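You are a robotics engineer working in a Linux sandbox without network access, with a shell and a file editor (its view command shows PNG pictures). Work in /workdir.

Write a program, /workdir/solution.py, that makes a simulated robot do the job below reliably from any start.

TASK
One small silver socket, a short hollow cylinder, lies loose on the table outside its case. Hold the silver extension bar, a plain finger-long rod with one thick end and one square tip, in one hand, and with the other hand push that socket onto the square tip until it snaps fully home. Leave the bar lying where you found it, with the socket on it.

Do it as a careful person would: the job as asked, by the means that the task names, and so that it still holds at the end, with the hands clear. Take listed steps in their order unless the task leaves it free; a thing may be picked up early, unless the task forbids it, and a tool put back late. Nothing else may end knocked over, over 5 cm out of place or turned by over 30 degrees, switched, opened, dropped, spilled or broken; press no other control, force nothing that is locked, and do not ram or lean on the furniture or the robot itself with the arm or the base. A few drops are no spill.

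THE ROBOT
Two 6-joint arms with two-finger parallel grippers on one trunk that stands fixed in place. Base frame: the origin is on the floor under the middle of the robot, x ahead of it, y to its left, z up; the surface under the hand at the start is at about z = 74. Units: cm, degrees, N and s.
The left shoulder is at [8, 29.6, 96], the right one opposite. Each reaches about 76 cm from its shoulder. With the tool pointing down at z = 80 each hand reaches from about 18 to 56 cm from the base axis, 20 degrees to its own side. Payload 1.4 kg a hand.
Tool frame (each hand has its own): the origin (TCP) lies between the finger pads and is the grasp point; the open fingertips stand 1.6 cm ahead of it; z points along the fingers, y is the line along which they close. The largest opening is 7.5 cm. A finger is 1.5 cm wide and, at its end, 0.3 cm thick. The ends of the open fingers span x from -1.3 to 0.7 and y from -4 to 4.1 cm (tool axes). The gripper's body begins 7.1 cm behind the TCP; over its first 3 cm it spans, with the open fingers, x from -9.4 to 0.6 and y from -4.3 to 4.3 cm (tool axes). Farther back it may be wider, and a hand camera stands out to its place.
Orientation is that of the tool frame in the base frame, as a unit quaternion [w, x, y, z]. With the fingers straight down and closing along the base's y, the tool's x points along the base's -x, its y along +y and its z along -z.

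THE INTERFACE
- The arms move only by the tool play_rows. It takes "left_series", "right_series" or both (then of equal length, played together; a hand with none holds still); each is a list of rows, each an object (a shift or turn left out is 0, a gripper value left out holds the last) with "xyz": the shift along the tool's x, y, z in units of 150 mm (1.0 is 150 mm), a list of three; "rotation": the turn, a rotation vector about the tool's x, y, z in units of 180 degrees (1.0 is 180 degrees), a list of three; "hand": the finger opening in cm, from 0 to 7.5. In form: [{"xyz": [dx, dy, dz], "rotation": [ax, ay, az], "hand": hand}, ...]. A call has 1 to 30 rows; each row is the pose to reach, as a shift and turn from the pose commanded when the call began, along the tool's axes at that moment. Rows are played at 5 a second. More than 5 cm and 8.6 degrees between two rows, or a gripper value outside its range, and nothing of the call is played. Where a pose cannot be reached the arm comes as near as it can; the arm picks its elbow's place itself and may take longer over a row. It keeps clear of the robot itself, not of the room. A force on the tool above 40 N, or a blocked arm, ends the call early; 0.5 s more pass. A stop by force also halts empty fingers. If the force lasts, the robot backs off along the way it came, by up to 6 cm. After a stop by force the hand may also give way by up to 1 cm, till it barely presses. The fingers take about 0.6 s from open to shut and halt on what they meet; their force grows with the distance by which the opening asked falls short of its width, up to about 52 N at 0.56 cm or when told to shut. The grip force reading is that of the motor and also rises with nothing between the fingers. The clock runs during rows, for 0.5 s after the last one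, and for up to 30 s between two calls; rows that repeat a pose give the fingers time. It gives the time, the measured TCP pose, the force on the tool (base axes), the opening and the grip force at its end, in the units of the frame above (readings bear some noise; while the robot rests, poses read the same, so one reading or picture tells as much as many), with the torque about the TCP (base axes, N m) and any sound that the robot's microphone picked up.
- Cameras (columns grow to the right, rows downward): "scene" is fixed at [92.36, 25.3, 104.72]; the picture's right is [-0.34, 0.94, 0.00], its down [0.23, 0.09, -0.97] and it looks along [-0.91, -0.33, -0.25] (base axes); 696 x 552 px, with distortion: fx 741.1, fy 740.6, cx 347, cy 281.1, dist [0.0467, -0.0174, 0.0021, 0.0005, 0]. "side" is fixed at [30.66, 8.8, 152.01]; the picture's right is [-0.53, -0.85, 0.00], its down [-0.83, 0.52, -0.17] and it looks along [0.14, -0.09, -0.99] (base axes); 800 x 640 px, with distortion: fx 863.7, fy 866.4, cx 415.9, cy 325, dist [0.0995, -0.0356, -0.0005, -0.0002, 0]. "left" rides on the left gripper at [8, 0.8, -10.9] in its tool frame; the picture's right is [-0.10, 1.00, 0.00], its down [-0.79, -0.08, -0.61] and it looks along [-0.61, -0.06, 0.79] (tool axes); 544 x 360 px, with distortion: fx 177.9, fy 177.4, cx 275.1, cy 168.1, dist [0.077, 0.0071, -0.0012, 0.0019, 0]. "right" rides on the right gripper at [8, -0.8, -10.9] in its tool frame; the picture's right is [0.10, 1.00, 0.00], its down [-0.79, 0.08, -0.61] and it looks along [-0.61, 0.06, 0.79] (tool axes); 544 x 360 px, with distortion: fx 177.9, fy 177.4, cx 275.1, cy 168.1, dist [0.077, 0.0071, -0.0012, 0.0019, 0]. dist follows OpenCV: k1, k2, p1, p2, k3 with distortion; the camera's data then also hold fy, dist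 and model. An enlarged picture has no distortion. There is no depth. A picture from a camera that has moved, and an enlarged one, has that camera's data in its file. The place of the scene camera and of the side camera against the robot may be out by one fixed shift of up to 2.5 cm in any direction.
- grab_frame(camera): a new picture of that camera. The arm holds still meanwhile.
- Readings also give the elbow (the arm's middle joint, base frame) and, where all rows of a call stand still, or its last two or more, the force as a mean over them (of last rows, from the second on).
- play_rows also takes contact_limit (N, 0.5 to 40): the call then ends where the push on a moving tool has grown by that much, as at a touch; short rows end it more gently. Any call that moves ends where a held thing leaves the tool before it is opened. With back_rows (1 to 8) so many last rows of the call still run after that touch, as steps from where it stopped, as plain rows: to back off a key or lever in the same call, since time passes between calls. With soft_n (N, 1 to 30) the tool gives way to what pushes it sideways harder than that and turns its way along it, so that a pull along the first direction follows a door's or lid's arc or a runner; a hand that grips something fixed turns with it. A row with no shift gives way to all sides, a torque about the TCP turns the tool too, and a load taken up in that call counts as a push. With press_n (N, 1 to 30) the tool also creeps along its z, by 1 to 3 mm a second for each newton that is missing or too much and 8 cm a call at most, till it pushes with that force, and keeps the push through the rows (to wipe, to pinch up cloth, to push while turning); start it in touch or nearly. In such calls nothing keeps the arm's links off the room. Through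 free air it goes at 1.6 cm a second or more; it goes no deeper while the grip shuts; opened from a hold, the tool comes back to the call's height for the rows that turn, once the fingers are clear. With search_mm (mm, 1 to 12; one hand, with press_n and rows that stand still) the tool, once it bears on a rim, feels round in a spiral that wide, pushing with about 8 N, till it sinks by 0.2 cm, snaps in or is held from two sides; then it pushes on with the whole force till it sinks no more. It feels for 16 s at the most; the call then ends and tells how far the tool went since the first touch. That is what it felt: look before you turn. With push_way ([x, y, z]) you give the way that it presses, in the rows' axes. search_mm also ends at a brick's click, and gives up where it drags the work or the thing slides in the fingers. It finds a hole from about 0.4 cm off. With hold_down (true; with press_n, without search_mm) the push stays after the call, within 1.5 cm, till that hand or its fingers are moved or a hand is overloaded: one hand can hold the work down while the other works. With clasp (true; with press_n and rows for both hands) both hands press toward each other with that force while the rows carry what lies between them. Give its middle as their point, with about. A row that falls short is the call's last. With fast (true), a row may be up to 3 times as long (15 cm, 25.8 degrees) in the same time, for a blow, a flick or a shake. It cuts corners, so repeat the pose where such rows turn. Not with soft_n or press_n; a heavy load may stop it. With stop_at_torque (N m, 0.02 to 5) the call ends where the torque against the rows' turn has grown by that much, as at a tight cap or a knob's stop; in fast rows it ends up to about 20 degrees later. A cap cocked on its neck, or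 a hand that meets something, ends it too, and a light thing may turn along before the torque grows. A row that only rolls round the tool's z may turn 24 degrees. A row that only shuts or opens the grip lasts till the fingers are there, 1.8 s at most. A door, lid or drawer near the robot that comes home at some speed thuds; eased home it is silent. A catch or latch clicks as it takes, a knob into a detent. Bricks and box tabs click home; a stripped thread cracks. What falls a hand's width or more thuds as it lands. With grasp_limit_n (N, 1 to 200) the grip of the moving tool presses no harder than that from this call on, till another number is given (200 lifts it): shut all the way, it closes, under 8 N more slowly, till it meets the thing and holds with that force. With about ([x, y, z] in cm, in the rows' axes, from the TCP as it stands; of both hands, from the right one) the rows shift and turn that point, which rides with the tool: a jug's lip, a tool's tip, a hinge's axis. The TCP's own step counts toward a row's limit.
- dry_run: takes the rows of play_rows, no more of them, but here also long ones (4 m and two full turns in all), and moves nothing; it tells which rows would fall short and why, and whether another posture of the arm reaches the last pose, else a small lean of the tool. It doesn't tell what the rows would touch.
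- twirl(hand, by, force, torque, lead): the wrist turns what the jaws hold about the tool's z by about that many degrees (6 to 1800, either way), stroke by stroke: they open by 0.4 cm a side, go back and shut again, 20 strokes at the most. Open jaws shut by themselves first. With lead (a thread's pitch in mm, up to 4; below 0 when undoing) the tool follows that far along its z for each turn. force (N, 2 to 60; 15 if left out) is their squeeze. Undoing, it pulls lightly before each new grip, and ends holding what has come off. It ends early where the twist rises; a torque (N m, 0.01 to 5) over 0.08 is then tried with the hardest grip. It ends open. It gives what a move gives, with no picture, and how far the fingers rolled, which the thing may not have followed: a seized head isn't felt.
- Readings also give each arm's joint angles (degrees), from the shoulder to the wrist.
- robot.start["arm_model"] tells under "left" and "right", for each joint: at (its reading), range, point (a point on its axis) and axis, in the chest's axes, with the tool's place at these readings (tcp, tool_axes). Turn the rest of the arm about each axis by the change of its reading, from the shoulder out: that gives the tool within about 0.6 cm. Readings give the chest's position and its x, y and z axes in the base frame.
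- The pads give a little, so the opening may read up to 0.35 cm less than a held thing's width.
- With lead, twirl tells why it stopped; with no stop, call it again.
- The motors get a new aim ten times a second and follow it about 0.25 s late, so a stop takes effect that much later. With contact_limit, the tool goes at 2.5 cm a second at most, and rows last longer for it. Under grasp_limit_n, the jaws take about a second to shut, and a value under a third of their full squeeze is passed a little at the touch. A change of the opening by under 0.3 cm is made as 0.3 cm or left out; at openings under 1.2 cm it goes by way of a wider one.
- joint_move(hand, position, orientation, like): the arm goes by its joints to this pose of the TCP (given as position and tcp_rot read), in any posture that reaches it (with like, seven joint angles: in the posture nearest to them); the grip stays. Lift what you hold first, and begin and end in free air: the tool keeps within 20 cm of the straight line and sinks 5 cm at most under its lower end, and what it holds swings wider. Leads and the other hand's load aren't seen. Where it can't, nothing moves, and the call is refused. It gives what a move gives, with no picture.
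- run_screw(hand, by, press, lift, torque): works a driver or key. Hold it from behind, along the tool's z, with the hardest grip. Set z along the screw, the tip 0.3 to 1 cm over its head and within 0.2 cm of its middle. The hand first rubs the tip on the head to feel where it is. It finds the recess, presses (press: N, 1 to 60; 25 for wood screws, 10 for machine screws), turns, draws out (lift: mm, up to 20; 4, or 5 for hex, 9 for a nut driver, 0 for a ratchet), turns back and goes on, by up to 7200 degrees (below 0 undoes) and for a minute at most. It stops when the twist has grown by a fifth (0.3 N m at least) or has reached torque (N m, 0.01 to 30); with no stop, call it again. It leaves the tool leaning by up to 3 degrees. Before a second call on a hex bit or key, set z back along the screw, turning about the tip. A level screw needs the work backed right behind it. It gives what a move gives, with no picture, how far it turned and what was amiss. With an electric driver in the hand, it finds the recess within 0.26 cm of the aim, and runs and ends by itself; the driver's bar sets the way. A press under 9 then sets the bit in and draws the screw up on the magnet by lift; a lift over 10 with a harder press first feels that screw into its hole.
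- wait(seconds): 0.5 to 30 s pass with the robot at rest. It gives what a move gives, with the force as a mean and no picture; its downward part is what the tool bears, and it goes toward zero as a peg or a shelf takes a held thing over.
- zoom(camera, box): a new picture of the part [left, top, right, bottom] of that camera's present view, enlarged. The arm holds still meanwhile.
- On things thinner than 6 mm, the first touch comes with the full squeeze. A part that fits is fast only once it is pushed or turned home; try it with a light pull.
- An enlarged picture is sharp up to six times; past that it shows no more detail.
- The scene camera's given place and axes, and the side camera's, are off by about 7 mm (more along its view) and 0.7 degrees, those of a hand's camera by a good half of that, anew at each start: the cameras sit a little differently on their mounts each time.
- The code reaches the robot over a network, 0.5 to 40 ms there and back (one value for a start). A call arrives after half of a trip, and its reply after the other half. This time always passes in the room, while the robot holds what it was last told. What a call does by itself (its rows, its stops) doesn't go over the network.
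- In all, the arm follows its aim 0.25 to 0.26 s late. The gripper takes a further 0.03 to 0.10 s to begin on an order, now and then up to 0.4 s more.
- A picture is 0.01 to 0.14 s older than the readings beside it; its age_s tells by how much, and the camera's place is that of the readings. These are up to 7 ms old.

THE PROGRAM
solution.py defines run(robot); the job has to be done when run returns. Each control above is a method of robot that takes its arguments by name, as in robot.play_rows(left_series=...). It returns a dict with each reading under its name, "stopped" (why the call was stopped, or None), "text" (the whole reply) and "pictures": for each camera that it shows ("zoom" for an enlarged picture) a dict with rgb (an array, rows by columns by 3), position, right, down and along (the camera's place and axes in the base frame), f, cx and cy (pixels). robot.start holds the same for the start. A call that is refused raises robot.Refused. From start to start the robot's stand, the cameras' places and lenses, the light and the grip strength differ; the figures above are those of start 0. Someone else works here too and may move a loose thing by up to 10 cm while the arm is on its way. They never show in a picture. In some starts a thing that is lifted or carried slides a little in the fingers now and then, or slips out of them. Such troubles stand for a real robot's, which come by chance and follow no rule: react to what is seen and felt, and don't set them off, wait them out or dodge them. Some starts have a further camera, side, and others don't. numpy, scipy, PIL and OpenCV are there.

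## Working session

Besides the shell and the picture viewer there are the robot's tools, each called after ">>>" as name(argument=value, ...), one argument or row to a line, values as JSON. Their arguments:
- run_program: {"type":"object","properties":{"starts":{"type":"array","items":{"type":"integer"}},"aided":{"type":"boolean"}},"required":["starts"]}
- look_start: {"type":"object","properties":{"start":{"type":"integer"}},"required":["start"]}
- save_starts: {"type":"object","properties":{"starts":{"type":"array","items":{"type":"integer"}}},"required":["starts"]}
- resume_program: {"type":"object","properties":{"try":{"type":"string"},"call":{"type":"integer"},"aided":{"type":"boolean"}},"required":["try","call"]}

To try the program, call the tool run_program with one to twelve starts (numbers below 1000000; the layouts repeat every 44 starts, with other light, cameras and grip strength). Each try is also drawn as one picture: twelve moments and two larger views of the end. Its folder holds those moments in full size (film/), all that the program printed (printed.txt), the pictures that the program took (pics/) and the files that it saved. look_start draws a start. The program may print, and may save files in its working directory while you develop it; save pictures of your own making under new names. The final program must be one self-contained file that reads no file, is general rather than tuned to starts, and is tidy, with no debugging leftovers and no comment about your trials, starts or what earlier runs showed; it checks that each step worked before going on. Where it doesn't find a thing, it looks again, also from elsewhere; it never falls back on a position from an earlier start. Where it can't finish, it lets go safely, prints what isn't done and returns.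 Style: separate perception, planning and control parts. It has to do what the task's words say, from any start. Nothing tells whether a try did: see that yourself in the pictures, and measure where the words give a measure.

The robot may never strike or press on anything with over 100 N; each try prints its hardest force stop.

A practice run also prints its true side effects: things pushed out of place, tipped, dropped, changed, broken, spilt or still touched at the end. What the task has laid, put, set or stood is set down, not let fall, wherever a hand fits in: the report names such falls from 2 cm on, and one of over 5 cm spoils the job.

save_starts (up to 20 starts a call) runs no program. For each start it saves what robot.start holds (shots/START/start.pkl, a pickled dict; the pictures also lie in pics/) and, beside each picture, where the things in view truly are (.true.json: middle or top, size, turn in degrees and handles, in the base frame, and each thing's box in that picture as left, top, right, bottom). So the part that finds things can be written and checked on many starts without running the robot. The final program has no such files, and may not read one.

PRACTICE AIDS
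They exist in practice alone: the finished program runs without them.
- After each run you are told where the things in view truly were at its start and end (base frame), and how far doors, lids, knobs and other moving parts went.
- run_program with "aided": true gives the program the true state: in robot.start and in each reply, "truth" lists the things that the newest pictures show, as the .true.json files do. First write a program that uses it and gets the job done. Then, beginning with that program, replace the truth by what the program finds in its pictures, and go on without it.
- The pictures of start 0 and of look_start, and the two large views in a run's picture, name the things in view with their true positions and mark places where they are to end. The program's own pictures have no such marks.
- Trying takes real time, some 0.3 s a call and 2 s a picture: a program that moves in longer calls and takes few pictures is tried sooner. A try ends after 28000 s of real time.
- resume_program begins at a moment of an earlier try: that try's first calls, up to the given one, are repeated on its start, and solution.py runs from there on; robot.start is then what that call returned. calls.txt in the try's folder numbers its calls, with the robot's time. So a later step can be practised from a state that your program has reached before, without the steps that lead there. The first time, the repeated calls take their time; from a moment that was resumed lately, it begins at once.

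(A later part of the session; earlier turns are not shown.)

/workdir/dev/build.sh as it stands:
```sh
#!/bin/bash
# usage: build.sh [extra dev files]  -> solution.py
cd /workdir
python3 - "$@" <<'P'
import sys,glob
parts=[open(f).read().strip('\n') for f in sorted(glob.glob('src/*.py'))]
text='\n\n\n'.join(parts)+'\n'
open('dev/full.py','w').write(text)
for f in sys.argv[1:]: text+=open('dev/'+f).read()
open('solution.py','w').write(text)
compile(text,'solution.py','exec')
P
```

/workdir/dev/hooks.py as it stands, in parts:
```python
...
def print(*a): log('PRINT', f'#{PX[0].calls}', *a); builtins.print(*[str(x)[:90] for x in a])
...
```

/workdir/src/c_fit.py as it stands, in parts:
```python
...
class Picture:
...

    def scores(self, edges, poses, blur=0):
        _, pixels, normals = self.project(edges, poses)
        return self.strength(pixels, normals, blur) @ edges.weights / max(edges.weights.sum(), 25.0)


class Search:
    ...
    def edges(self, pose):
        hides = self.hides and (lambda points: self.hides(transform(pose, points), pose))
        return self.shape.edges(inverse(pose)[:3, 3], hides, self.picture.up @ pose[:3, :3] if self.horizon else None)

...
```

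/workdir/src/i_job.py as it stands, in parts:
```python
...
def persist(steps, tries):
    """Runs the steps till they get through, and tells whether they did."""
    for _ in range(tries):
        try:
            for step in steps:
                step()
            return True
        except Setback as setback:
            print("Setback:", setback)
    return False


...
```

View /workdir/runs/034_start110/film.png

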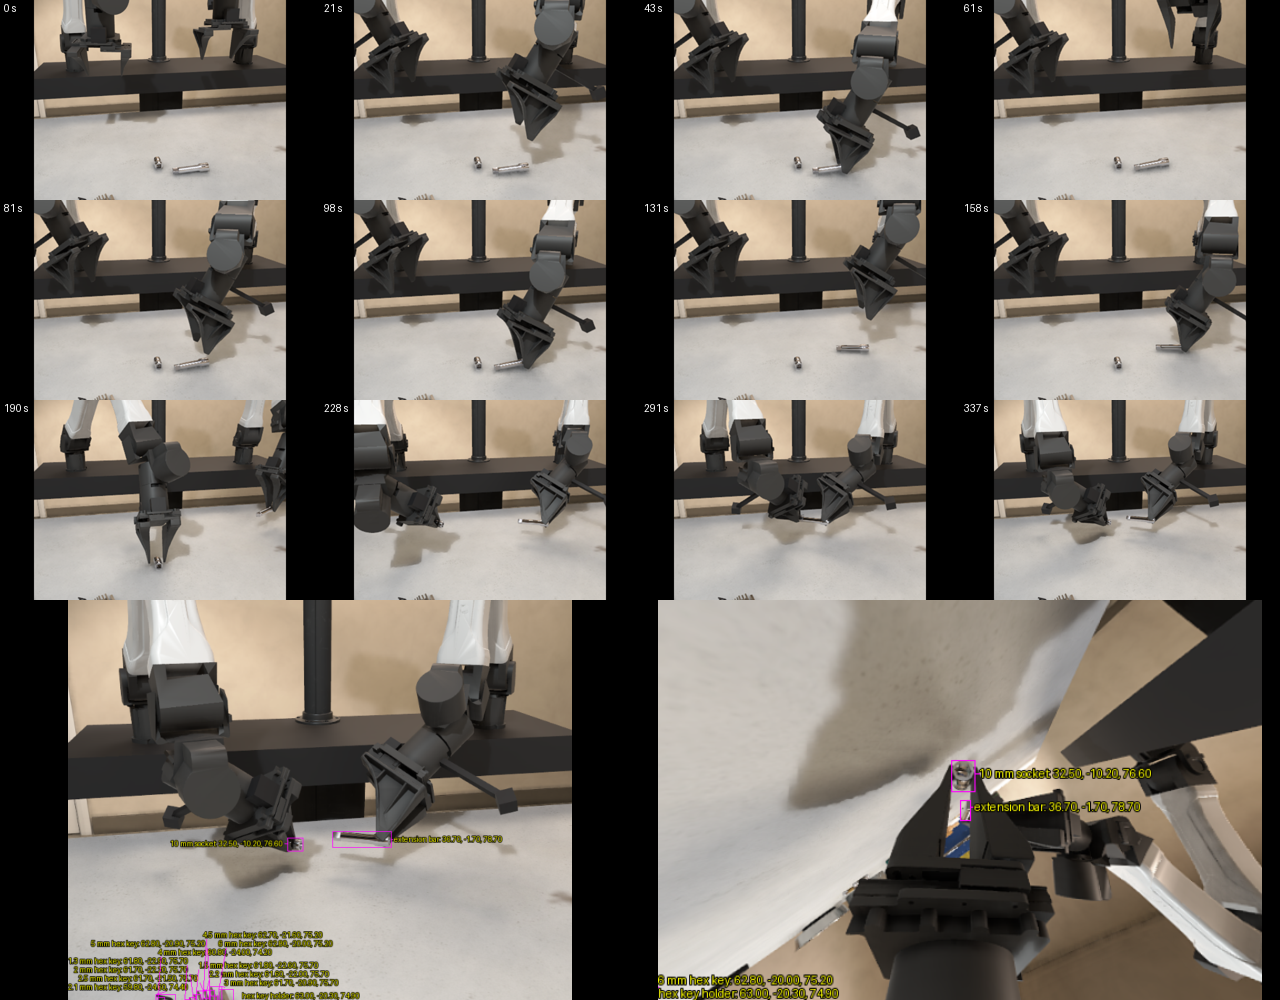

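```bash
cd /workdir && ls runs/034_start110 runs/034_start110/pics | head -30; ls runs/034_start110/pics | wc -l; cat runs/034_start110/calls.txt | cut -c1-160 | sed -n 1,260p | awk '{printf "%s | ", $0; if (NR%4==0) print ""}' | cut -c1-260
```

```text
runs/034_start110:
calls.txt
film
film.png
pics
printed.txt
solution.py

runs/034_start110/pics:
000_left.json
000_left.png
000_right.json
000_right.png
000_scene.json
000_scene.png
000_side.json
000_side.png
004_zoom.json
004_zoom.png
005_zoom.json
005_zoom.png
006_zoom.json
006_zoom.png
007_zoom.json
007_zoom.png
008_zoom.json
008_zoom.png
010_zoom.json
010_zoom.png
013_zoom.json
214
1 3.8 s play_rows | 2 5.5 s play_rows | 3 5.5 s zoom | 4 5.6 s zoom | 
5 5.7 s zoom | 6 8.7 s zoom | 7 11.4 s zoom | 8 14.3 s zoom | 
9 21.1 s play_rows | 10 21.1 s zoom | 11 21.2 s zoom | 12 26.1 s play_rows | 
13 26.1 s zoom | 14 29.9 s play_rows | 15 30.8 s play_rows | 16 30.8 s zoom | 
17 32.1 s play_rows | 18 33.0 s play_rows | 19 34.0 s play_rows | 20 34.0 s zoom | 
21 35.3 s play_rows | 22 36.2 s play_rows | 23 37.1 s play_rows | 24 38.1 s play_rows | 
25 39.0 s play_rows | 26 39.9 s play_rows | 27 40.9 s play_rows | 28 40.9 s zoom | 
29 42.0 s play_rows | 30 42.9 s play_rows | 31 43.8 s play_rows | 32 44.8 s play_rows | 
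33 45.7 s play_rows | 34 46.6 s play_rows | 35 47.5 s play_rows | 36 48.5 s play_rows | 
37 48.5 s zoom | 38 50.5 s play_rows | 39 52.4 s play_rows | 40 54.3 s play_rows | 
41 57.5 s play_rows | 42 57.5 s zoom | 43 57.5 s zoom | 44 57.7 s zoom | 
45 60.7 s zoom | 46 63.7 s zoom | 47 67.0 s zoom | 48 75.3 s play_rows | 
49 75.3 s zoom | 50 75.4 s zoom | 51 80.6 s play_rows | 52 81.6 s play_rows | 
53 81.6 s zoom | 54 85.5 s play_rows | 55 86.5 s play_rows | 56 86.5 s zoom | 
57 88.0 s play_rows | 58 88.9 s play_rows | 59 89.8 s play_rows | 60 89.8 s zoom | 
61 91.2 s play_rows | 62 92.1 s play_rows | 63 93.0 s play_rows | 64 93.0 s zoom | 
65 94.1 s play_rows | 66 95.0 s play_rows | 67 96.0 s play_rows | 68 96.9 s play_rows | 
69 97.8 s play_rows | 70 98.8 s play_rows | 71 99.7 s play_rows | 72 100.6 s play_rows | 
73 100.6 s zoom | 74 102.7 s play_rows | 75 104.6 s play_rows | 76 105.5 s play_rows | 
77 105.6 s zoom | 78 108.3 s play_rows | 79 110.0 s play_rows | 80 112.9 s play_rows | 
81 112.9 s zoom | 82 113.0 s zoom | 83 113.2 s zoom | 84 116.5 s zoom | 
85 119.7 s zoom | 86 122.7 s zoom | 87 131.5 s play_rows | 88 131.5 s zoom | 
89 131.6 s zoom | 90 136.7 s play_rows | 91 136.7 s zoom | 92 140.7 s play_rows | 
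93 141.8 s play_rows | 94 143.0 s play_rows | 95 143.0 s zoom | 96 144.5 s play_rows | 
97 145.4 s play_rows | 98 145.4 s zoom | 99 146.6 s play_rows | 100 147.5 s play_rows | 
101 148.4 s play_rows | 102 148.4 s zoom | 103 149.5 s play_rows | 104 150.4 s play_rows | 
105 151.4 s play_rows | 106 152.3 s play_rows | 107 153.2 s play_rows | 108 154.2 s play_rows | 
109 155.1 s play_rows | 110 156.0 s play_rows | 111 156.0 s zoom | 112 158.1 s play_rows | 
113 159.8 s play_rows | 114 159.8 s zoom | 115 163.3 s play_rows | 116 166.9 s play_rows | 
117 166.9 s zoom | 118 166.9 s zoom | 119 167.1 s zoom | 120 168.2 s zoom | 
121 169.2 s zoom | 122 170.3 s zoom | 123 174.7 s play_rows | 124 174.7 s zoom | 
125 174.8 s zoom | 126 179.8 s play_rows | 127 179.8 s zoom | 128 182.3 s play_rows | 
129 183.3 s play_rows | 130 183.3 s zoom | 131 184.7 s play_rows | 132 185.7 s play_rows | 
133 186.6 s play_rows | 134 187.5 s play_rows | 135 187.5 s zoom | 136 188.8 s play_rows | 
137 189.7 s play_rows | 138 190.6 s play_rows | 139 191.6 s play_rows | 140 192.5 s play_rows | 
141 193.4 s play_rows | 142 194.3 s play_rows | 143 194.3 s zoom | 144 195.7 s play_rows | 
145 196.6 s play_rows | 146 197.5 s play_rows | 147 198.4 s play_rows | 148 199.3 s play_rows | 
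149 200.3 s play_rows | 150 201.2 s play_rows | 151 202.1 s play_rows | 152 202.2 s zoom | 
153 204.2 s play_rows | 154 206.0 s play_rows | 155 206.0 s zoom | 156 212.3 s play_rows | 
157 214.4 s play_rows | 158 215.8 s play_rows | 159 215.8 s zoom | 160 215.8 s zoom | 
161 215.8 s zoom | 162 215.9 s zoom | 163 218.4 s play_rows | 164 223.3 s play_rows | 
165 228.1 s play_rows | 166 229.4 s play_rows | 167 229.4 s zoom | 168 229.4 s zoom | 
169 229.5 s zoom | 170 229.5 s zoom | 171 232.7 s play_rows | 172 233.7 s play_rows | 
173 233.7 s zoom | 174 233.7 s zoom | 175 233.7 s zoom | 176 233.8 s zoom | 
177 235.5 s play_rows | 178 236.4 s play_rows | 179 237.4 s play_rows | 180 238.3 s play_rows | 
181 239.2 s play_rows | 182 239.3 s zoom | 183 239.3 s zoom | 184 243.3 s play_rows | 
185 246.8 s play_rows | 186 250.3 s play_rows | 187 254.9 s play_rows | 188 258.8 s play_rows | 
189 260.9 s play_rows | 190 262.8 s play_rows | 191 262.8 s zoom | 192 263.2 s zoom | 
193 264.8 s play_rows | 194 267.1 s play_rows | 195 268.4 s play_rows | 196 268.4 s zoom | 
197 268.4 s zoom | 198 268.5 s zoom | 199 268.5 s zoom | 200 271.7 s play_rows | 
201 272.6 s play_rows | 202 272.7 s zoom | 203 272.7 s zoom | 204 272.7 s zoom | 
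205 272.8 s zoom | 206 274.5 s play_rows | 207 275.4 s play_rows | 208 275.4 s zoom | 
209 275.5 s zoom | 210 279.6 s play_rows | 211 283.1 s play_rows | 212 286.7 s play_rows | 
213 291.2 s play_rows | 214 293.3 s play_rows | 215 295.2 s play_rows | 216 295.2 s zoom | 
217 295.6 s zoom | 218 297.6 s play_rows | 219 299.3 s play_rows | 220 300.6 s play_rows | 
221 300.6 s zoom | 222 300.6 s zoom | 223 300.7 s zoom | 224 300.7 s zoom | 
225 303.9 s play_rows | 226 304.8 s play_rows | 227 304.8 s zoom | 228 304.9 s zoom | 
229 304.9 s zoom | 230 304.9 s zoom | 231 306.7 s play_rows | 232 307.6 s play_rows | 
233 307.6 s zoom | 234 307.7 s zoom | 235 311.7 s play_rows | 236 315.2 s play_rows | 
237 319.8 s play_rows | 238 323.7 s play_rows | 239 326.0 s play_rows | 240 327.9 s play_rows | 
241 327.9 s zoom | 242 328.2 s zoom | 243 329.7 s play_rows | 244 331.9 s play_rows | 
245 333.2 s play_rows | 246 333.2 s zoom | 247 333.2 s zoom | 248 333.3 s zoom | 
249 333.3 s zoom | 250 336.4 s play_rows | 251 337.4 s play_rows | 252 337.4 s zoom | 
253 337.4 s zoom | 254 337.5 s zoom | 255 337.5 s zoom | 
```

```bash
cd /workdir && cat dev/m.py; cd runs/034_start110/pics && ls *zoom.png | tr '\n' ' '; python3 /workdir/dev/m.py 4 400 16[0-3]_zoom.png 16[89]_zoom.png 17[0-1]_zoom.png 17[4-7]_zoom.png 18[34]_zoom.png 19[23]_zoom.png
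```

```text
import sys,glob,cv2,numpy as np,os
# usage: m.py cols width files...   (each picture is fitted into a width x 0.66*width cell)
cols=int(sys.argv[1]); w=int(sys.argv[2]); h=int(w*.66); ims=[]
for f in sys.argv[3:]:
    im=cv2.imread(f); k=min(w/im.shape[1],h/im.shape[0]); im=cv2.resize(im,(int(im.shape[1]*k),int(im.shape[0]*k)),interpolation=cv2.INTER_AREA if k<1 else cv2.INTER_CUBIC)
    c=np.zeros((h,w,3),np.uint8); c[:im.shape[0],:im.shape[1]]=im
    p=f.split('/'); cv2.putText(c,' '.join([x for x in p[:-1] if 'start' in x]+[p[-1][:-4]]),(4,14),0,0.45,(0,255,255),1,cv2.LINE_AA); ims.append(c)
while len(ims)%cols: ims.append(ims[0]*0)
cv2.imwrite('/tmp/a.png',np.vstack([np.hstack(ims[i:i+cols]) for i in range(0,len(ims),cols)]))
004_zoom.png 005_zoom.png 006_zoom.png 007_zoom.png 008_zoom.png 010_zoom.png 013_zoom.png 014_zoom.png 017_zoom.png 020_zoom.png 025_zoom.png 034_zoom.png 045_zoom.png 051_zoom.png 052_zoom.png 053_zoom.png 054_zoom.png 056_zoom.png 057_zoom.png 061_zoom.png 062_zoom.png 066_zoom.png 070_zoom.png 074_zoom.png 079_zoom.png 089_zoom.png 094_zoom.png 099_zoom.png 100_zoom.png 101_zoom.png 102_zoom.png 103_zoom.png 105_zoom.png 108_zoom.png 109_zoom.png 111_zoom.png 116_zoom.png 119_zoom.png 124_zoom.png 133_zoom.png 137_zoom.png 141_zoom.png 142_zoom.png 143_zoom.png 144_zoom.png 145_zoom.png 146_zoom.png 148_zoom.png 149_zoom.png 152_zoom.png 155_zoom.png 160_zoom.png 169_zoom.png 179_zoom.png 182_zoom.png 187_zoom.png 188_zoom.png 189_zoom.png 190_zoom.png 196_zoom.png 197_zoom.png 198_zoom.png 199_zoom.png 202_zoom.png 203_zoom.png 204_zoom.png 205_zoom.png 211_zoom.png 212_zoom.png 222_zoom.png 223_zoom.png 227_zoom.png 228_zoom.png 229_zoom.png 230_zoom.png 234_zoom.png 235_zoom.png 236_zoom.png 237_zoom.png 240_zoom.png 241_zoom.png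 249_zoom.png 250_zoom.png 254_zoom.png 255_zoom.png 256_zoom.png 257_zoom.png 260_zoom.png 261_zoom.png 262_zoom.png 263_zoom.png 267_zoom.png 268_zoom.png 276_zoom.png 277_zoom.png 281_zoom.png 282_zoom.png 283_zoom.png 284_zoom.png 287_zoom.png 288_zoom.png 289_zoom.png 290_zoom.png [ WARN:0@0.029] global loadsave.cpp:275 findDecoder imread_('17[0-1]_zoom.png'): can't open/read file: check file path/integrity
Traceback (most recent call last):
  File "/workdir/dev/m.py", line 5, in <module>
    im=cv2.imread(f); k=min(w/im.shape[1],h/im.shape[0]); im=cv2.resize(im,(int(im.shape[1]*k),int(im.shape[0]*k)),interpolation=cv2.INTER_AREA if k<1 else cv2.INTER_CUBIC)
                              ^^^^^^^^
AttributeError: 'NoneType' object has no attribute 'shape'
```

View /tmp/a.png

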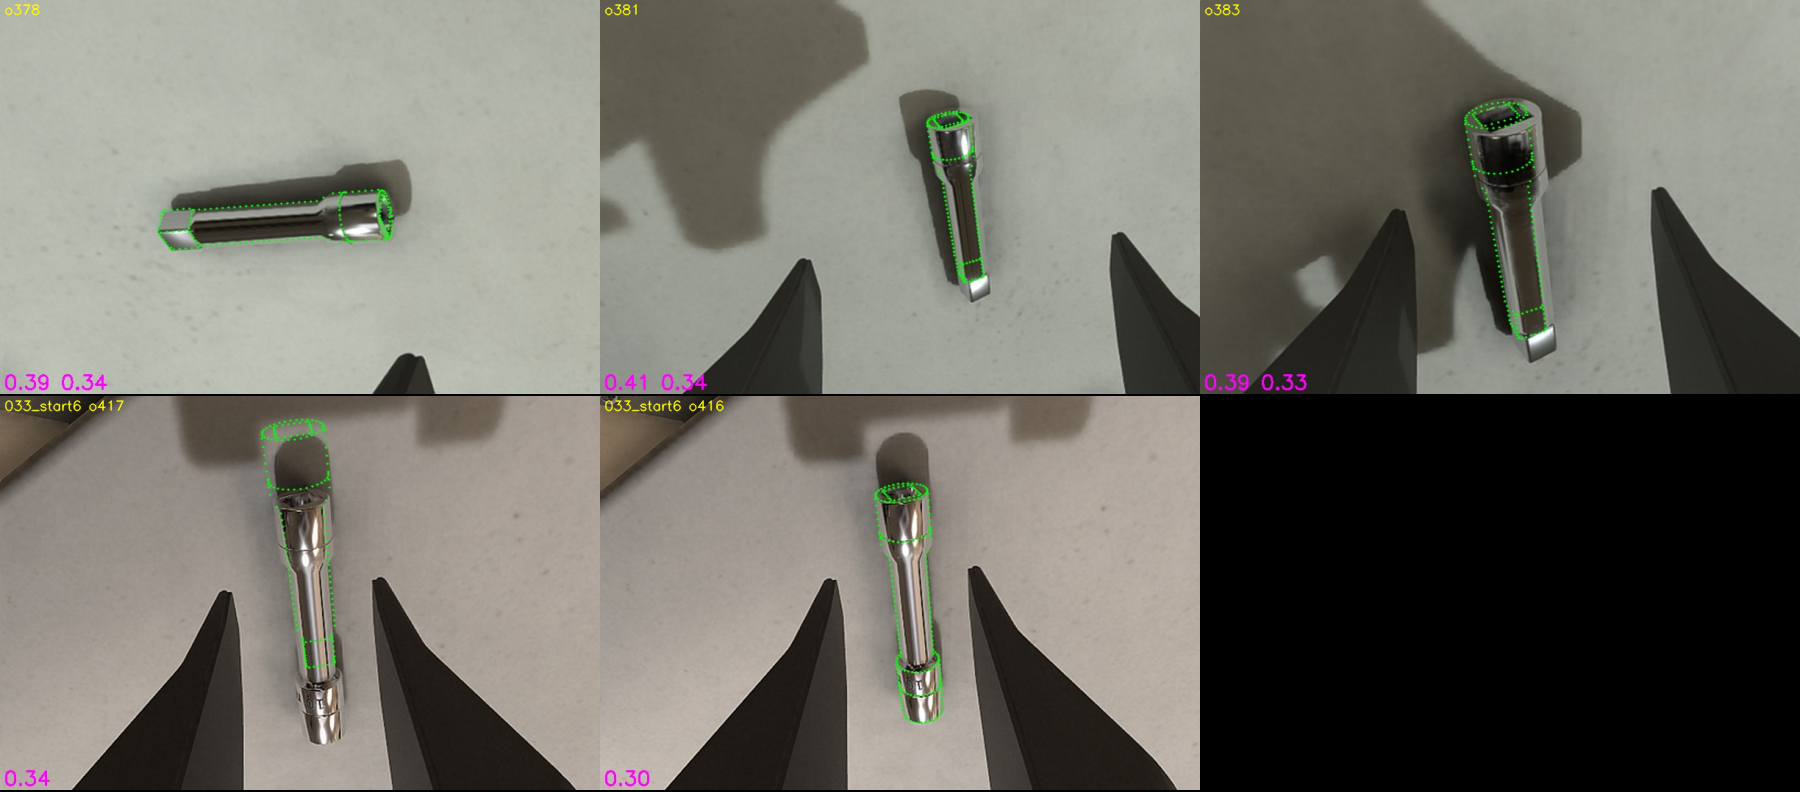

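```bash
cd /workdir/runs/034_start110/pics && python3 /workdir/dev/m.py 4 460 18[789]_zoom.png 190_zoom.png 19[6-9]_zoom.png 20[2-5]_zoom.png 21[12]_zoom.png 22[23]_zoom.png
```

```text
(no output)
```

View /tmp/a.png

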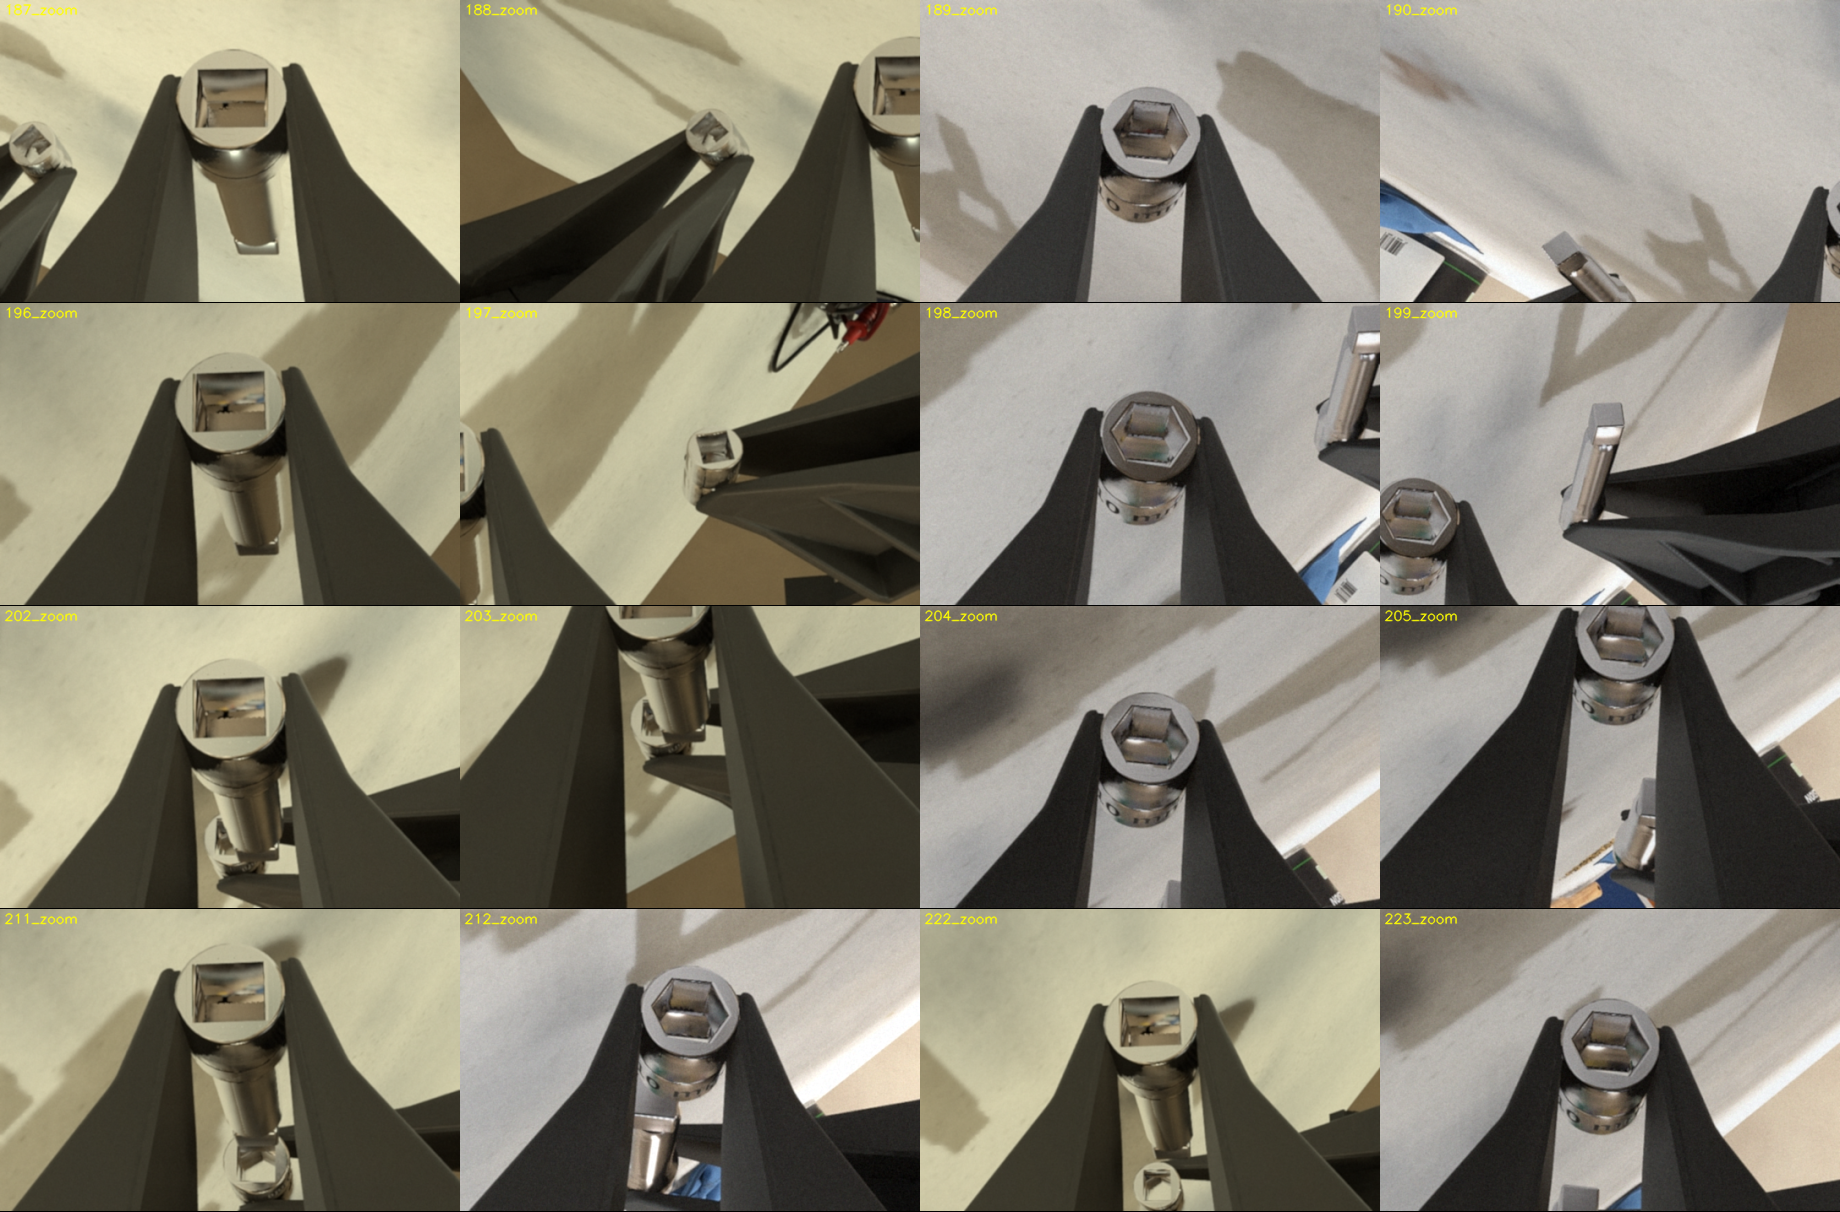

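```bash
cd /workdir && python3 - <<'P'
p='src/c_fit.py'
s=open(p).read()
s=s.replace("""    def scores(self, edges, poses, blur=0):
        _, pixels""","""    def scores(self, edges, poses, blur=0):
        if len(edges.points) == 0:
            return np.zeros(len(poses))
        _, pixels""")
open(p,'w').write(s)
p='src/i_job.py'
s=open(p).read()
s=s.replace("""        except Setback as setback:
            print("Setback:", setback)""","""        except (Setback, ValueError, cv2.error) as setback:  # a fit that breaks down is a setback too
            print("Setback:", setback)""")
open(p,'w').write(s)
P
dev/build.sh hooks.py
```

```text
(no output)
```

>>> run_program(
  starts=[110,105],
  aided=true,
)

```text
start 110: the program ran to its end; ended at 357 s after 408 calls; force stops 0; side effects: none; picture: runs/035_start110/film.png
truly, at the start (base frame, cm): extension bar middle [53.0, -3.8, 74.7], turned 0.0 degrees; 10 mm socket middle [49.7, -10.0, 74.8], turned -90.0 degrees; 2.1 mm hex key middle [59.8, -24.6, 74.4], turned -170.0 degrees; 2.2 mm hex key middle [61.6, -22.0, 75.7], turned -74.0 degrees; 2 mm hex key middle [61.7, -22.2, 75.7], turned -74.0 degrees; 2.5 mm hex key middle [61.7, -21.5, 75.7], turned -74.0 degrees; 3 mm hex key middle [61.7, -20.9, 75.7], turned -74.0 degrees; 1.5 mm hex key middle [61.8, -22.6, 75.7], turned -74.0 degrees; 1.3 mm hex key middle [61.8, -22.9, 75.7], turned -74.0 degrees; 4 mm hex key middle [60.8, -24.0, 74.2], turned 8.0 degrees; hex key holder middle [63.0, -20.3, 74.9], turned -74.0 degrees; 4.5 mm hex key middle [62.7, -21.6, 75.2], turned -74.0 degrees; 3.5 mm hex key middle [62.8, -22.8, 75.2], turned -74.0 degrees; 5 mm hex key middle [62.8, -20.9, 75.2], turned -74.0 degrees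; 6 mm hex key middle [62.8, -20.0, 75.2], turned -74.0 degrees; wall switch middle [53.7, -42.1, 75.6], turned -98.0 degrees
truly, at the end (base frame, cm): extension bar middle [53.5, -3.8, 74.7], turned -2.0 degrees; 10 mm socket middle [37.1, -9.4, 74.8], turned -5.0 degrees; wall switch middle [53.7, -42.1, 75.6], turned -98.0 degrees; 2.1 mm hex key middle [59.8, -24.6, 74.4], turned -170.0 degrees; red test probe middle [54.1, -43.8, 77.3], turned 155.0 degrees; 4 mm hex key middle [60.8, -24.0, 74.2], turned 8.0 degrees; 1.3 mm hex key middle [61.8, -22.9, 75.7], turned -74.0 degrees; 2 mm hex key middle [61.7, -22.2, 75.7], turned -74.0 degrees; 1.5 mm hex key middle [61.8, -22.6, 75.7], turned -74.0 degrees; 2.2 mm hex key middle [61.6, -22.0, 75.7], turned -74.0 degrees; 2.5 mm hex key middle [61.7, -21.5, 75.7], turned -74.0 degrees; 3 mm hex key middle [61.7, -20.9, 75.7], turned -74.0 degrees; red test lead middle [57.0, -43.7, 76.5]; multimeter dial middle [63.6, 26.0, 77.9], turned to -60.0 degrees (shut -60.0, open 60.0); black test lead middle [56.4, -43.3, 74.7]; hex key holder middle [63.0, -20.3, 74.9], turned -74.0 degrees
truly, parts that move: wall switch toggle turns from -26 (shut) to 26 (open) degrees: -26 at the start, -26 to -26 on the way, -26 at the end; multimeter dial turns from -60 (shut) to 60 (open) degrees: -60 at the start, -60 to -60 on the way, -60 at the end; socket case lid turns from 0 (shut) to 165 (open) degrees: -0 at the start, -0 to -0 on the way, -0 at the end
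Setback: the two parts are not seen together
Setback: the two parts are not seen together
Setback: stopped in row 17 (right hand): the arm was blocked
Setback: the two parts are not seen together
Setback: the two parts are not seen together
Setback: the two parts are not seen together
Setback: the two parts are not seen together
Setback: the two parts are not seen together
Setback: the two parts are not seen together
Setback: the two parts are not seen together
Setback: the two parts are not seen together
Setback: stopped in row 17 (right hand): the arm was blocked
Setback: the two parts are not seen together
Setback: the two parts are not seen together
Setback: the two parts are not seen together
Setback: the two parts are not seen together
Not done: the socket is not on the bar.

start 105: the program ran to its end; ended at 188 s after 132 calls; force stops 0; side effects: none; picture: runs/035_start105/film.png
truly, at the start (base frame, cm): extension bar middle [53.0, 6.3, 74.7], turned 0.0 degrees; 10 mm socket middle [49.7, 0.0, 74.8], turned -90.0 degrees; 2.2 mm hex key middle [61.7, -11.9, 75.7], turned -74.0 degrees; 2.5 mm hex key middle [61.7, -11.5, 75.7], turned -74.0 degrees; 3 mm hex key middle [61.7, -10.9, 75.7], turned -74.0 degrees; 4 mm hex key middle [60.8, -14.0, 74.2], turned 8.0 degrees; wall switch middle [53.7, -32.1, 75.6], turned -98.0 degrees; hex key holder middle [63.0, -10.3, 74.9], turned -74.0 degrees; 4.5 mm hex key middle [62.7, -11.6, 75.2], turned -74.0 degrees; 3.5 mm hex key middle [62.8, -12.8, 75.2], turned -74.0 degrees; 5 mm hex key middle [62.8, -10.9, 75.2], turned -74.0 degrees; 6 mm hex key middle [62.8, -10.0, 75.2], turned -74.0 degrees; red test probe middle [54.1, -33.7, 77.3], turned 155.0 degrees; red test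 lead middle [57.0, -33.6, 76.5]; black test lead middle [56.4, -33.3, 74.7]; spare lead with a bare end middle [60.6, -31.9, 76.7]
truly, at the end (base frame, cm): extension bar middle [52.8, 6.2, 74.8], turned 0.0 degrees; wall switch toggle middle [52.3, -31.4, 75.6], turned to -26.0 degrees (shut -26.0, open 26.0); red test probe middle [54.1, -33.7, 77.3], turned 155.0 degrees; wall switch middle [53.7, -32.1, 75.6], turned -98.0 degrees; red test lead middle [57.0, -33.6, 76.5]; black test lead middle [56.4, -33.3, 74.7]; red lead plug middle [55.6, -37.2, 74.4], turned 146.0 degrees; spare lead with a bare end middle [60.6, -31.9, 76.7]; black lead plug middle [62.0, -31.1, 74.4], turned 80.0 degrees; 4 mm hex key middle [60.8, -14.0, 74.2], turned 8.0 degrees; multimeter dial middle [63.6, 36.0, 77.9], turned to -60.0 degrees (shut -60.0, open 60.0); 10 mm socket middle [52.8, 2.3, 74.8], turned 89.0 degrees; black test probe middle [64.6, -30.2, 74.7], turned 71.0 degrees; 2.2 mm hex key middle [61.7, -11.9, 75.7], turned -74.0 degrees; 2.5 mm hex key middle [61.7, -11.5, 75.7], turned -74.0 degrees; 3 mm hex key middle [61.7, -10.9, 75.7], turned -74.0 degrees
truly, parts that move: wall switch toggle turns from -26 (shut) to 26 (open) degrees: -26 at the start, -26 to -26 on the way, -26 at the end; socket case lid turns from 0 (shut) to 165 (open) degrees: -0 at the start, -0 to -0 on the way, -0 at the end; multimeter dial turns from -60 (shut) to 60 (open) degrees: -60 at the start, -60 to -60 on the way, -60 at the end; socket case catch turns from 0 (shut) to 25 (open) degrees: -0 at the start, -0 to -0 on the way, -0 at the end
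The socket is on the bar, and the bar lies where it was found.
```

```bash
cd /workdir/runs/035_start110 && grep -n "meet" log.txt | head -3; awk '/^meet/{c++} c>=1 && c<=2' log.txt | grep -v truth | cut -c1-170 | head -120; grep -B2 -A2 "  held" log.txt | grep held | head
```

```text
98:meet #68 t=88.0 
159:meet #93 t=109.3 
207:meet #110 t=117.3 
meet #68 t=88.0 
  fit #72 bar 0.73 roll 0 d [ 0.    0.01 -0.01] [ 0.2  0.  -0.3]
  fit #72 bar 0.73 roll 0 d [ 0.    0.01 -0.01] [ 0.2  0.1 -0.2]
  fit #74 socket 0.62 roll 0 d [-0.01 -0.01  0.01] [-0.3  0.6  1.1]
  fit #74 socket 0.64 roll 0 d [-0.01 -0.01  0.  ] [-0.2 -0.5  1.4]
  fit #73 socket 0.50 roll 120 d [ 0.12 -0.03  0.67] [-5.7 -1.1 -6. ]
  fit #75 bar 0.37 roll 0 d [ 0.01 -0.19  0.48] [-2.2  0.1 -4.9]
  fit #75 bar 0.18 roll 0 d [ 1.69 -0.56 -0.44] [ 2.3 -0.2  2. ]
  fit #73 socket 0.50 roll 120 d [ 0.12 -0.03  0.67] [-5.7 -1.1 -6. ]
 look #75 [-0.38 -9.98  5.54] [0.2 0.  1.7] -> [ -0.65 -10.2    6.62] [ -3.4   7.2 -38.2]
  fit #80 bar 0.64 roll 0 d [ 0.01 -0.01  0.07] [-0.6 -0.9 -1.5]
  fit #80 bar 0.65 roll 0 d [ 0.01 -0.01  0.09] [-0.7 -0.9 -1.9]
  fit #82 socket 0.69 roll 0 d [ 0.02  0.01 -0.04] [ 0.3 -0.4  0.3]
  fit #82 socket 0.70 roll 0 d [ 0.02  0.01 -0.04] [ 0.4 -0.   0.1]
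  fit #81 socket 0.39 roll 0 d [ 0.14 -0.09  1.89] [ 0.5 -0.5 -2.9]
  fit #83 bar 0.08 roll 0 d [-0.2   0.4   0.04] [-0.8 -0.6 -1.6]
  fit #83 bar 0.29 roll 0 d [-1.84  2.97  2.25] [ 1.  -0.  -4.4]
  fit #81 socket 0.39 roll 0 d [ 0.14 -0.09  1.89] [ 0.6 -0.5 -3. ]
  fit #84 bar 0.63 roll 0 d [-0.   -0.    0.01] [-0.  -0.1 -0.1]
  fit #84 bar 0.63 roll 0 d [-0.   -0.    0.02] [-0.1 -0.1 -0.4]
  fit #86 socket 0.70 roll 0 d [-0.    0.   -0.01] [ 0. -0. -0.]
  fit #86 socket 0.70 roll 0 d [-0.    0.   -0.02] [ 0.1 -0.1 -0.1]
  fit #85 socket 0.40 roll 0 d [ 0.08 -0.06  1.79] [ 0.  -0.9 -3.5]
  fit #87 bar 0.09 roll 0 d [-0.18  0.35 -0.08] [-1.  -1.  -1.2]
  fit #87 bar 0.28 roll 0 d [-1.82  2.87  2.2 ] [ 1.  -0.2 -4.6]
  fit #85 socket 0.40 roll 0 d [ 0.07 -0.06  1.81] [-0.  -0.8 -3.3]
  fit #88 bar 0.62 roll 0 d [-0.   -0.    0.01] [-0.  -0.  -0.1]
  fit #88 bar 0.63 roll 0 d [-0.   -0.    0.02] [-0.1 -0.2 -0.6]
  fit #90 socket 0.68 roll 0 d [-0.    0.   -0.01] [ 0. -0. -0.]
  fit #90 socket 0.68 roll 0 d [-0.    0.   -0.01] [ 0.  -0.  -0.1]
  fit #89 socket 0.42 roll 0 d [ 0.06 -0.06  1.83] [ 0.2 -0.2 -3. ]
  fit #91 bar 0.08 roll 0 d [-0.23  0.37  0.01] [-0.1 -0.5 -2. ]
  fit #91 bar 0.29 roll 0 d [-1.84  2.86  2.21] [ 1.  -0.5 -5.2]
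  fit #89 socket 0.42 roll 0 d [ 0.06 -0.06  1.82] [ 0.2 -0.3 -3. ]
 look #91 [-7.68  5.1   5.53] [-0.5  0.4 -2. ] -> [-7.88  4.76  5.5 ] [-0.4 -0.4 -0. ]
PRINT #91 Setback: the two parts are not seen together
take_stock #91 t=109.3 
check_hold #91 t=109.3 left
  fit #92 bar 0.61 roll 0 d [-0.  0.  0.] [-0.1 -0.2 -0.7]
  held left [ 0.02 -0.01  0.25] [-0.   0.1  0.5] roll 157 0
check_hold #92 t=109.3 right
  fit #93 socket 0.64 roll 0 d [-0.    0.   -0.01] [-0.   0.   0.3]
  held right [-0.01  0.    0.06] [-0.   0.1  0.4] roll 180 0
meet #93 t=109.3 
  fit #97 bar 0.62 roll 0 d [-0.    0.    0.02] [0.2 0.5 1. ]
  fit #97 bar 0.62 roll 0 d [-0.   -0.    0.02] [0.2 0.5 1.1]
  fit #99 socket 0.70 roll 0 d [ 0.   -0.    0.02] [-0.  -0.  -0.1]
  fit #99 socket 0.70 roll 0 d [ 0.   -0.    0.02] [ 0.   0.2 -0.2]
  fit #98 socket 0.40 roll 0 d [ 0.24 -0.09  2.17] [-0.1 -0.1 -3.4]
  fit #100 bar 0.08 roll 0 d [-0.22  0.91  0.83] [-0.9  1.9 -4.4]
  fit #100 bar 0.24 roll 0 d [-1.99  3.02  2.29] [-0.8 -1.4 -6.7]
  fit #98 socket 0.41 roll 0 d [ 0.24 -0.09  2.19] [-0.2 -0.5 -3.5]
  fit #101 bar 0.62 roll 0 d [ 0. -0.  0.] [-0. -0. -0.]
  fit #101 bar 0.62 roll 0 d [ 0.   -0.    0.01] [-0.  -0.  -0.1]
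  fit #103 socket 0.71 roll 0 d [-0.  0. -0.] [-0. -0. -0.]
  fit #103 socket 0.71 roll 0 d [-0.  0. -0.] [-0.  -0.1 -0.1]
  fit #102 socket 0.39 roll 120 d [ 0.42 -0.1   1.34] [-2.3  4.6  0.2]
  fit #104 bar 0.06 roll 0 d [-0.37  0.26 -0.17] [-0.8 -2.1 -1.1]
  fit #104 bar 0.24 roll 0 d [-1.98  3.06  2.27] [ 0.7 -0.4 -4. ]
  fit #102 socket 0.39 roll 120 d [ 0.41 -0.1   1.37] [-2.4  4.9  0.4]
  fit #105 bar 0.63 roll 0 d [ 0. -0.  0.] [0.  0.  0.1]
  fit #105 bar 0.63 roll 0 d [ 0. -0. -0.] [0.  0.1 0.2]
  fit #107 socket 0.71 roll 0 d [ 0. -0. -0.] [-0.  0.  0.]
  fit #107 socket 0.71 roll 0 d [ 0. -0. -0.] [-0.   0.   0.1]
  fit #106 socket 0.40 roll 120 d [ 0.38 -0.11  1.44] [-2.4  5.4  0.3]
  fit #108 bar 0.04 roll 0 d [ 0.15 -0.04  0.07] [-0.1  0.9  0.3]
  fit #108 bar 0.29 roll 0 d [-2.08  3.02  2.44] [ 0.3 -2.  -7.9]
  fit #106 socket 0.40 roll 120 d [ 0.38 -0.11  1.44] [-2.4  5.4  0.3]
 look #108 [-7.14  5.28  5.39] [-0.2  0.4 -0.9] -> [-7.03  5.44  5.35] [-0.3  0.5 -1.8]
PRINT #108 Setback: the two parts are not seen together
take_stock #108 t=117.3 
check_hold #108 t=117.3 left
  fit #109 bar 0.61 roll 0 d [ 0.   -0.   -0.02] [-0.  -0.1 -0.1]
  held left [ 0.02 -0.    0.26] [-0.   0.1  0.4] roll 158 0
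check_hold #109 t=117.3 right
  fit #110 socket 0.65 roll 0 d [-0.    0.   -0.02] [-0.   0.1  0.9]
  held right [-0.01  0.01  0.05] [-0.   0.   0.6] roll -180 0
  held left [ 0.04 -0.02  0.23] [-0.   0.   0.4] roll 159 0
  held right [-0.01  0.    0.05] [ 0.   0.1 -0. ] roll 58 0
  held left [ 0.02 -0.01  0.25] [-0.   0.1  0.5] roll 157 0
  held right [-0.01  0.    0.06] [-0.   0.1  0.4] roll 180 0
  held left [ 0.02 -0.    0.26] [-0.   0.1  0.4] roll 158 0
  held right [-0.01  0.01  0.05] [-0.   0.   0.6] roll -180 0
  held left [ 0.03 -0.01  0.23] [-0.   0.8  0.4] roll 158 0
  held right [-0.03  0.01  0.09] [ 0.  -0.2  0.5] roll 179 0
  held left [ 0.01 -0.01  0.25] [-0.   0.7  0.3] roll 156 0
  held right [-0.    0.01  0.05] [-0.   0.   0.3] roll -180 0
```

```bash
cd /workdir/runs/035_start110 && python3 /workdir/dev/m.py 4 480 o07[2-5].jpg o08[0-3].jpg o09[7-9].jpg o100.jpg; grep truth log.txt | sed -n 18,30p | cut -c1-200
```

```text
  truth #41 t=58.0 [('ext', [35.7, 22.8, 78.5], 29.0, 92), ('10 ', [49.7, -10.0, 74.8], -90.0, 90)]
  truth #42 t=58.0 [('ext', [35.7, 22.8, 78.5], 29.0, 92), ('10 ', [49.7, -10.0, 74.8], -90.0, 90)]
  truth #43 t=58.0 [('ext', [35.7, 22.8, 78.5], 29.0, 92), ('10 ', [49.7, -10.0, 74.8], -90.0, 90)]
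  truth #45 t=65.0 [('ext', [35.7, 22.8, 78.5], 29.0, 92), ('10 ', [49.7, -10.0, 74.8], -90.0, 90)]
  truth #46 t=65.0 [('ext', [35.7, 22.8, 78.5], 29.0, 92), ('10 ', [49.7, -10.0, 74.8], -90.0, 90)]
  truth #48 t=69.3 [('ext', [35.7, 22.8, 78.5], 29.0, 92), ('10 ', [49.7, -10.0, 74.8], -90.0, 90)]
  truth #51 t=72.5 [('ext', [35.7, 22.8, 78.5], 29.0, 92), ('10 ', [49.7, -10.0, 74.8], -90.0, 90)]
  truth #58 t=78.6 [('ext', [35.7, 22.8, 78.5], 29.0, 92), ('10 ', [49.7, -10.0, 74.8], -90.0, 90)]
  truth #62 t=82.0 [('ext', [35.7, 22.8, 78.5], 29.0, 92), ('10 ', [49.7, -10.0, 74.8], -90.0, 90)]
  truth #65 t=84.2 [('ext', [35.7, 22.8, 78.5], 29.0, 92), ('10 ', [49.7, -10.0, 74.8], -90.0, 90)]
  truth #68 t=88.0 [('ext', [35.7, 22.8, 78.5], 29.0, 92), ('10 ', [49.3, -10.3, 77.8], -90.0, 89)]
  truth #72 t=96.9 [('ext', [37.7, 3.7, 78.8], -20.0, 93), ('10 ', [43.3, -10.8, 79.4], -25.0, 84)]
  truth #73 t=96.9 [('ext', [37.7, 3.7, 78.8], -20.0, 93), ('10 ', [43.3, -10.8, 79.4], -25.0, 84)]
```

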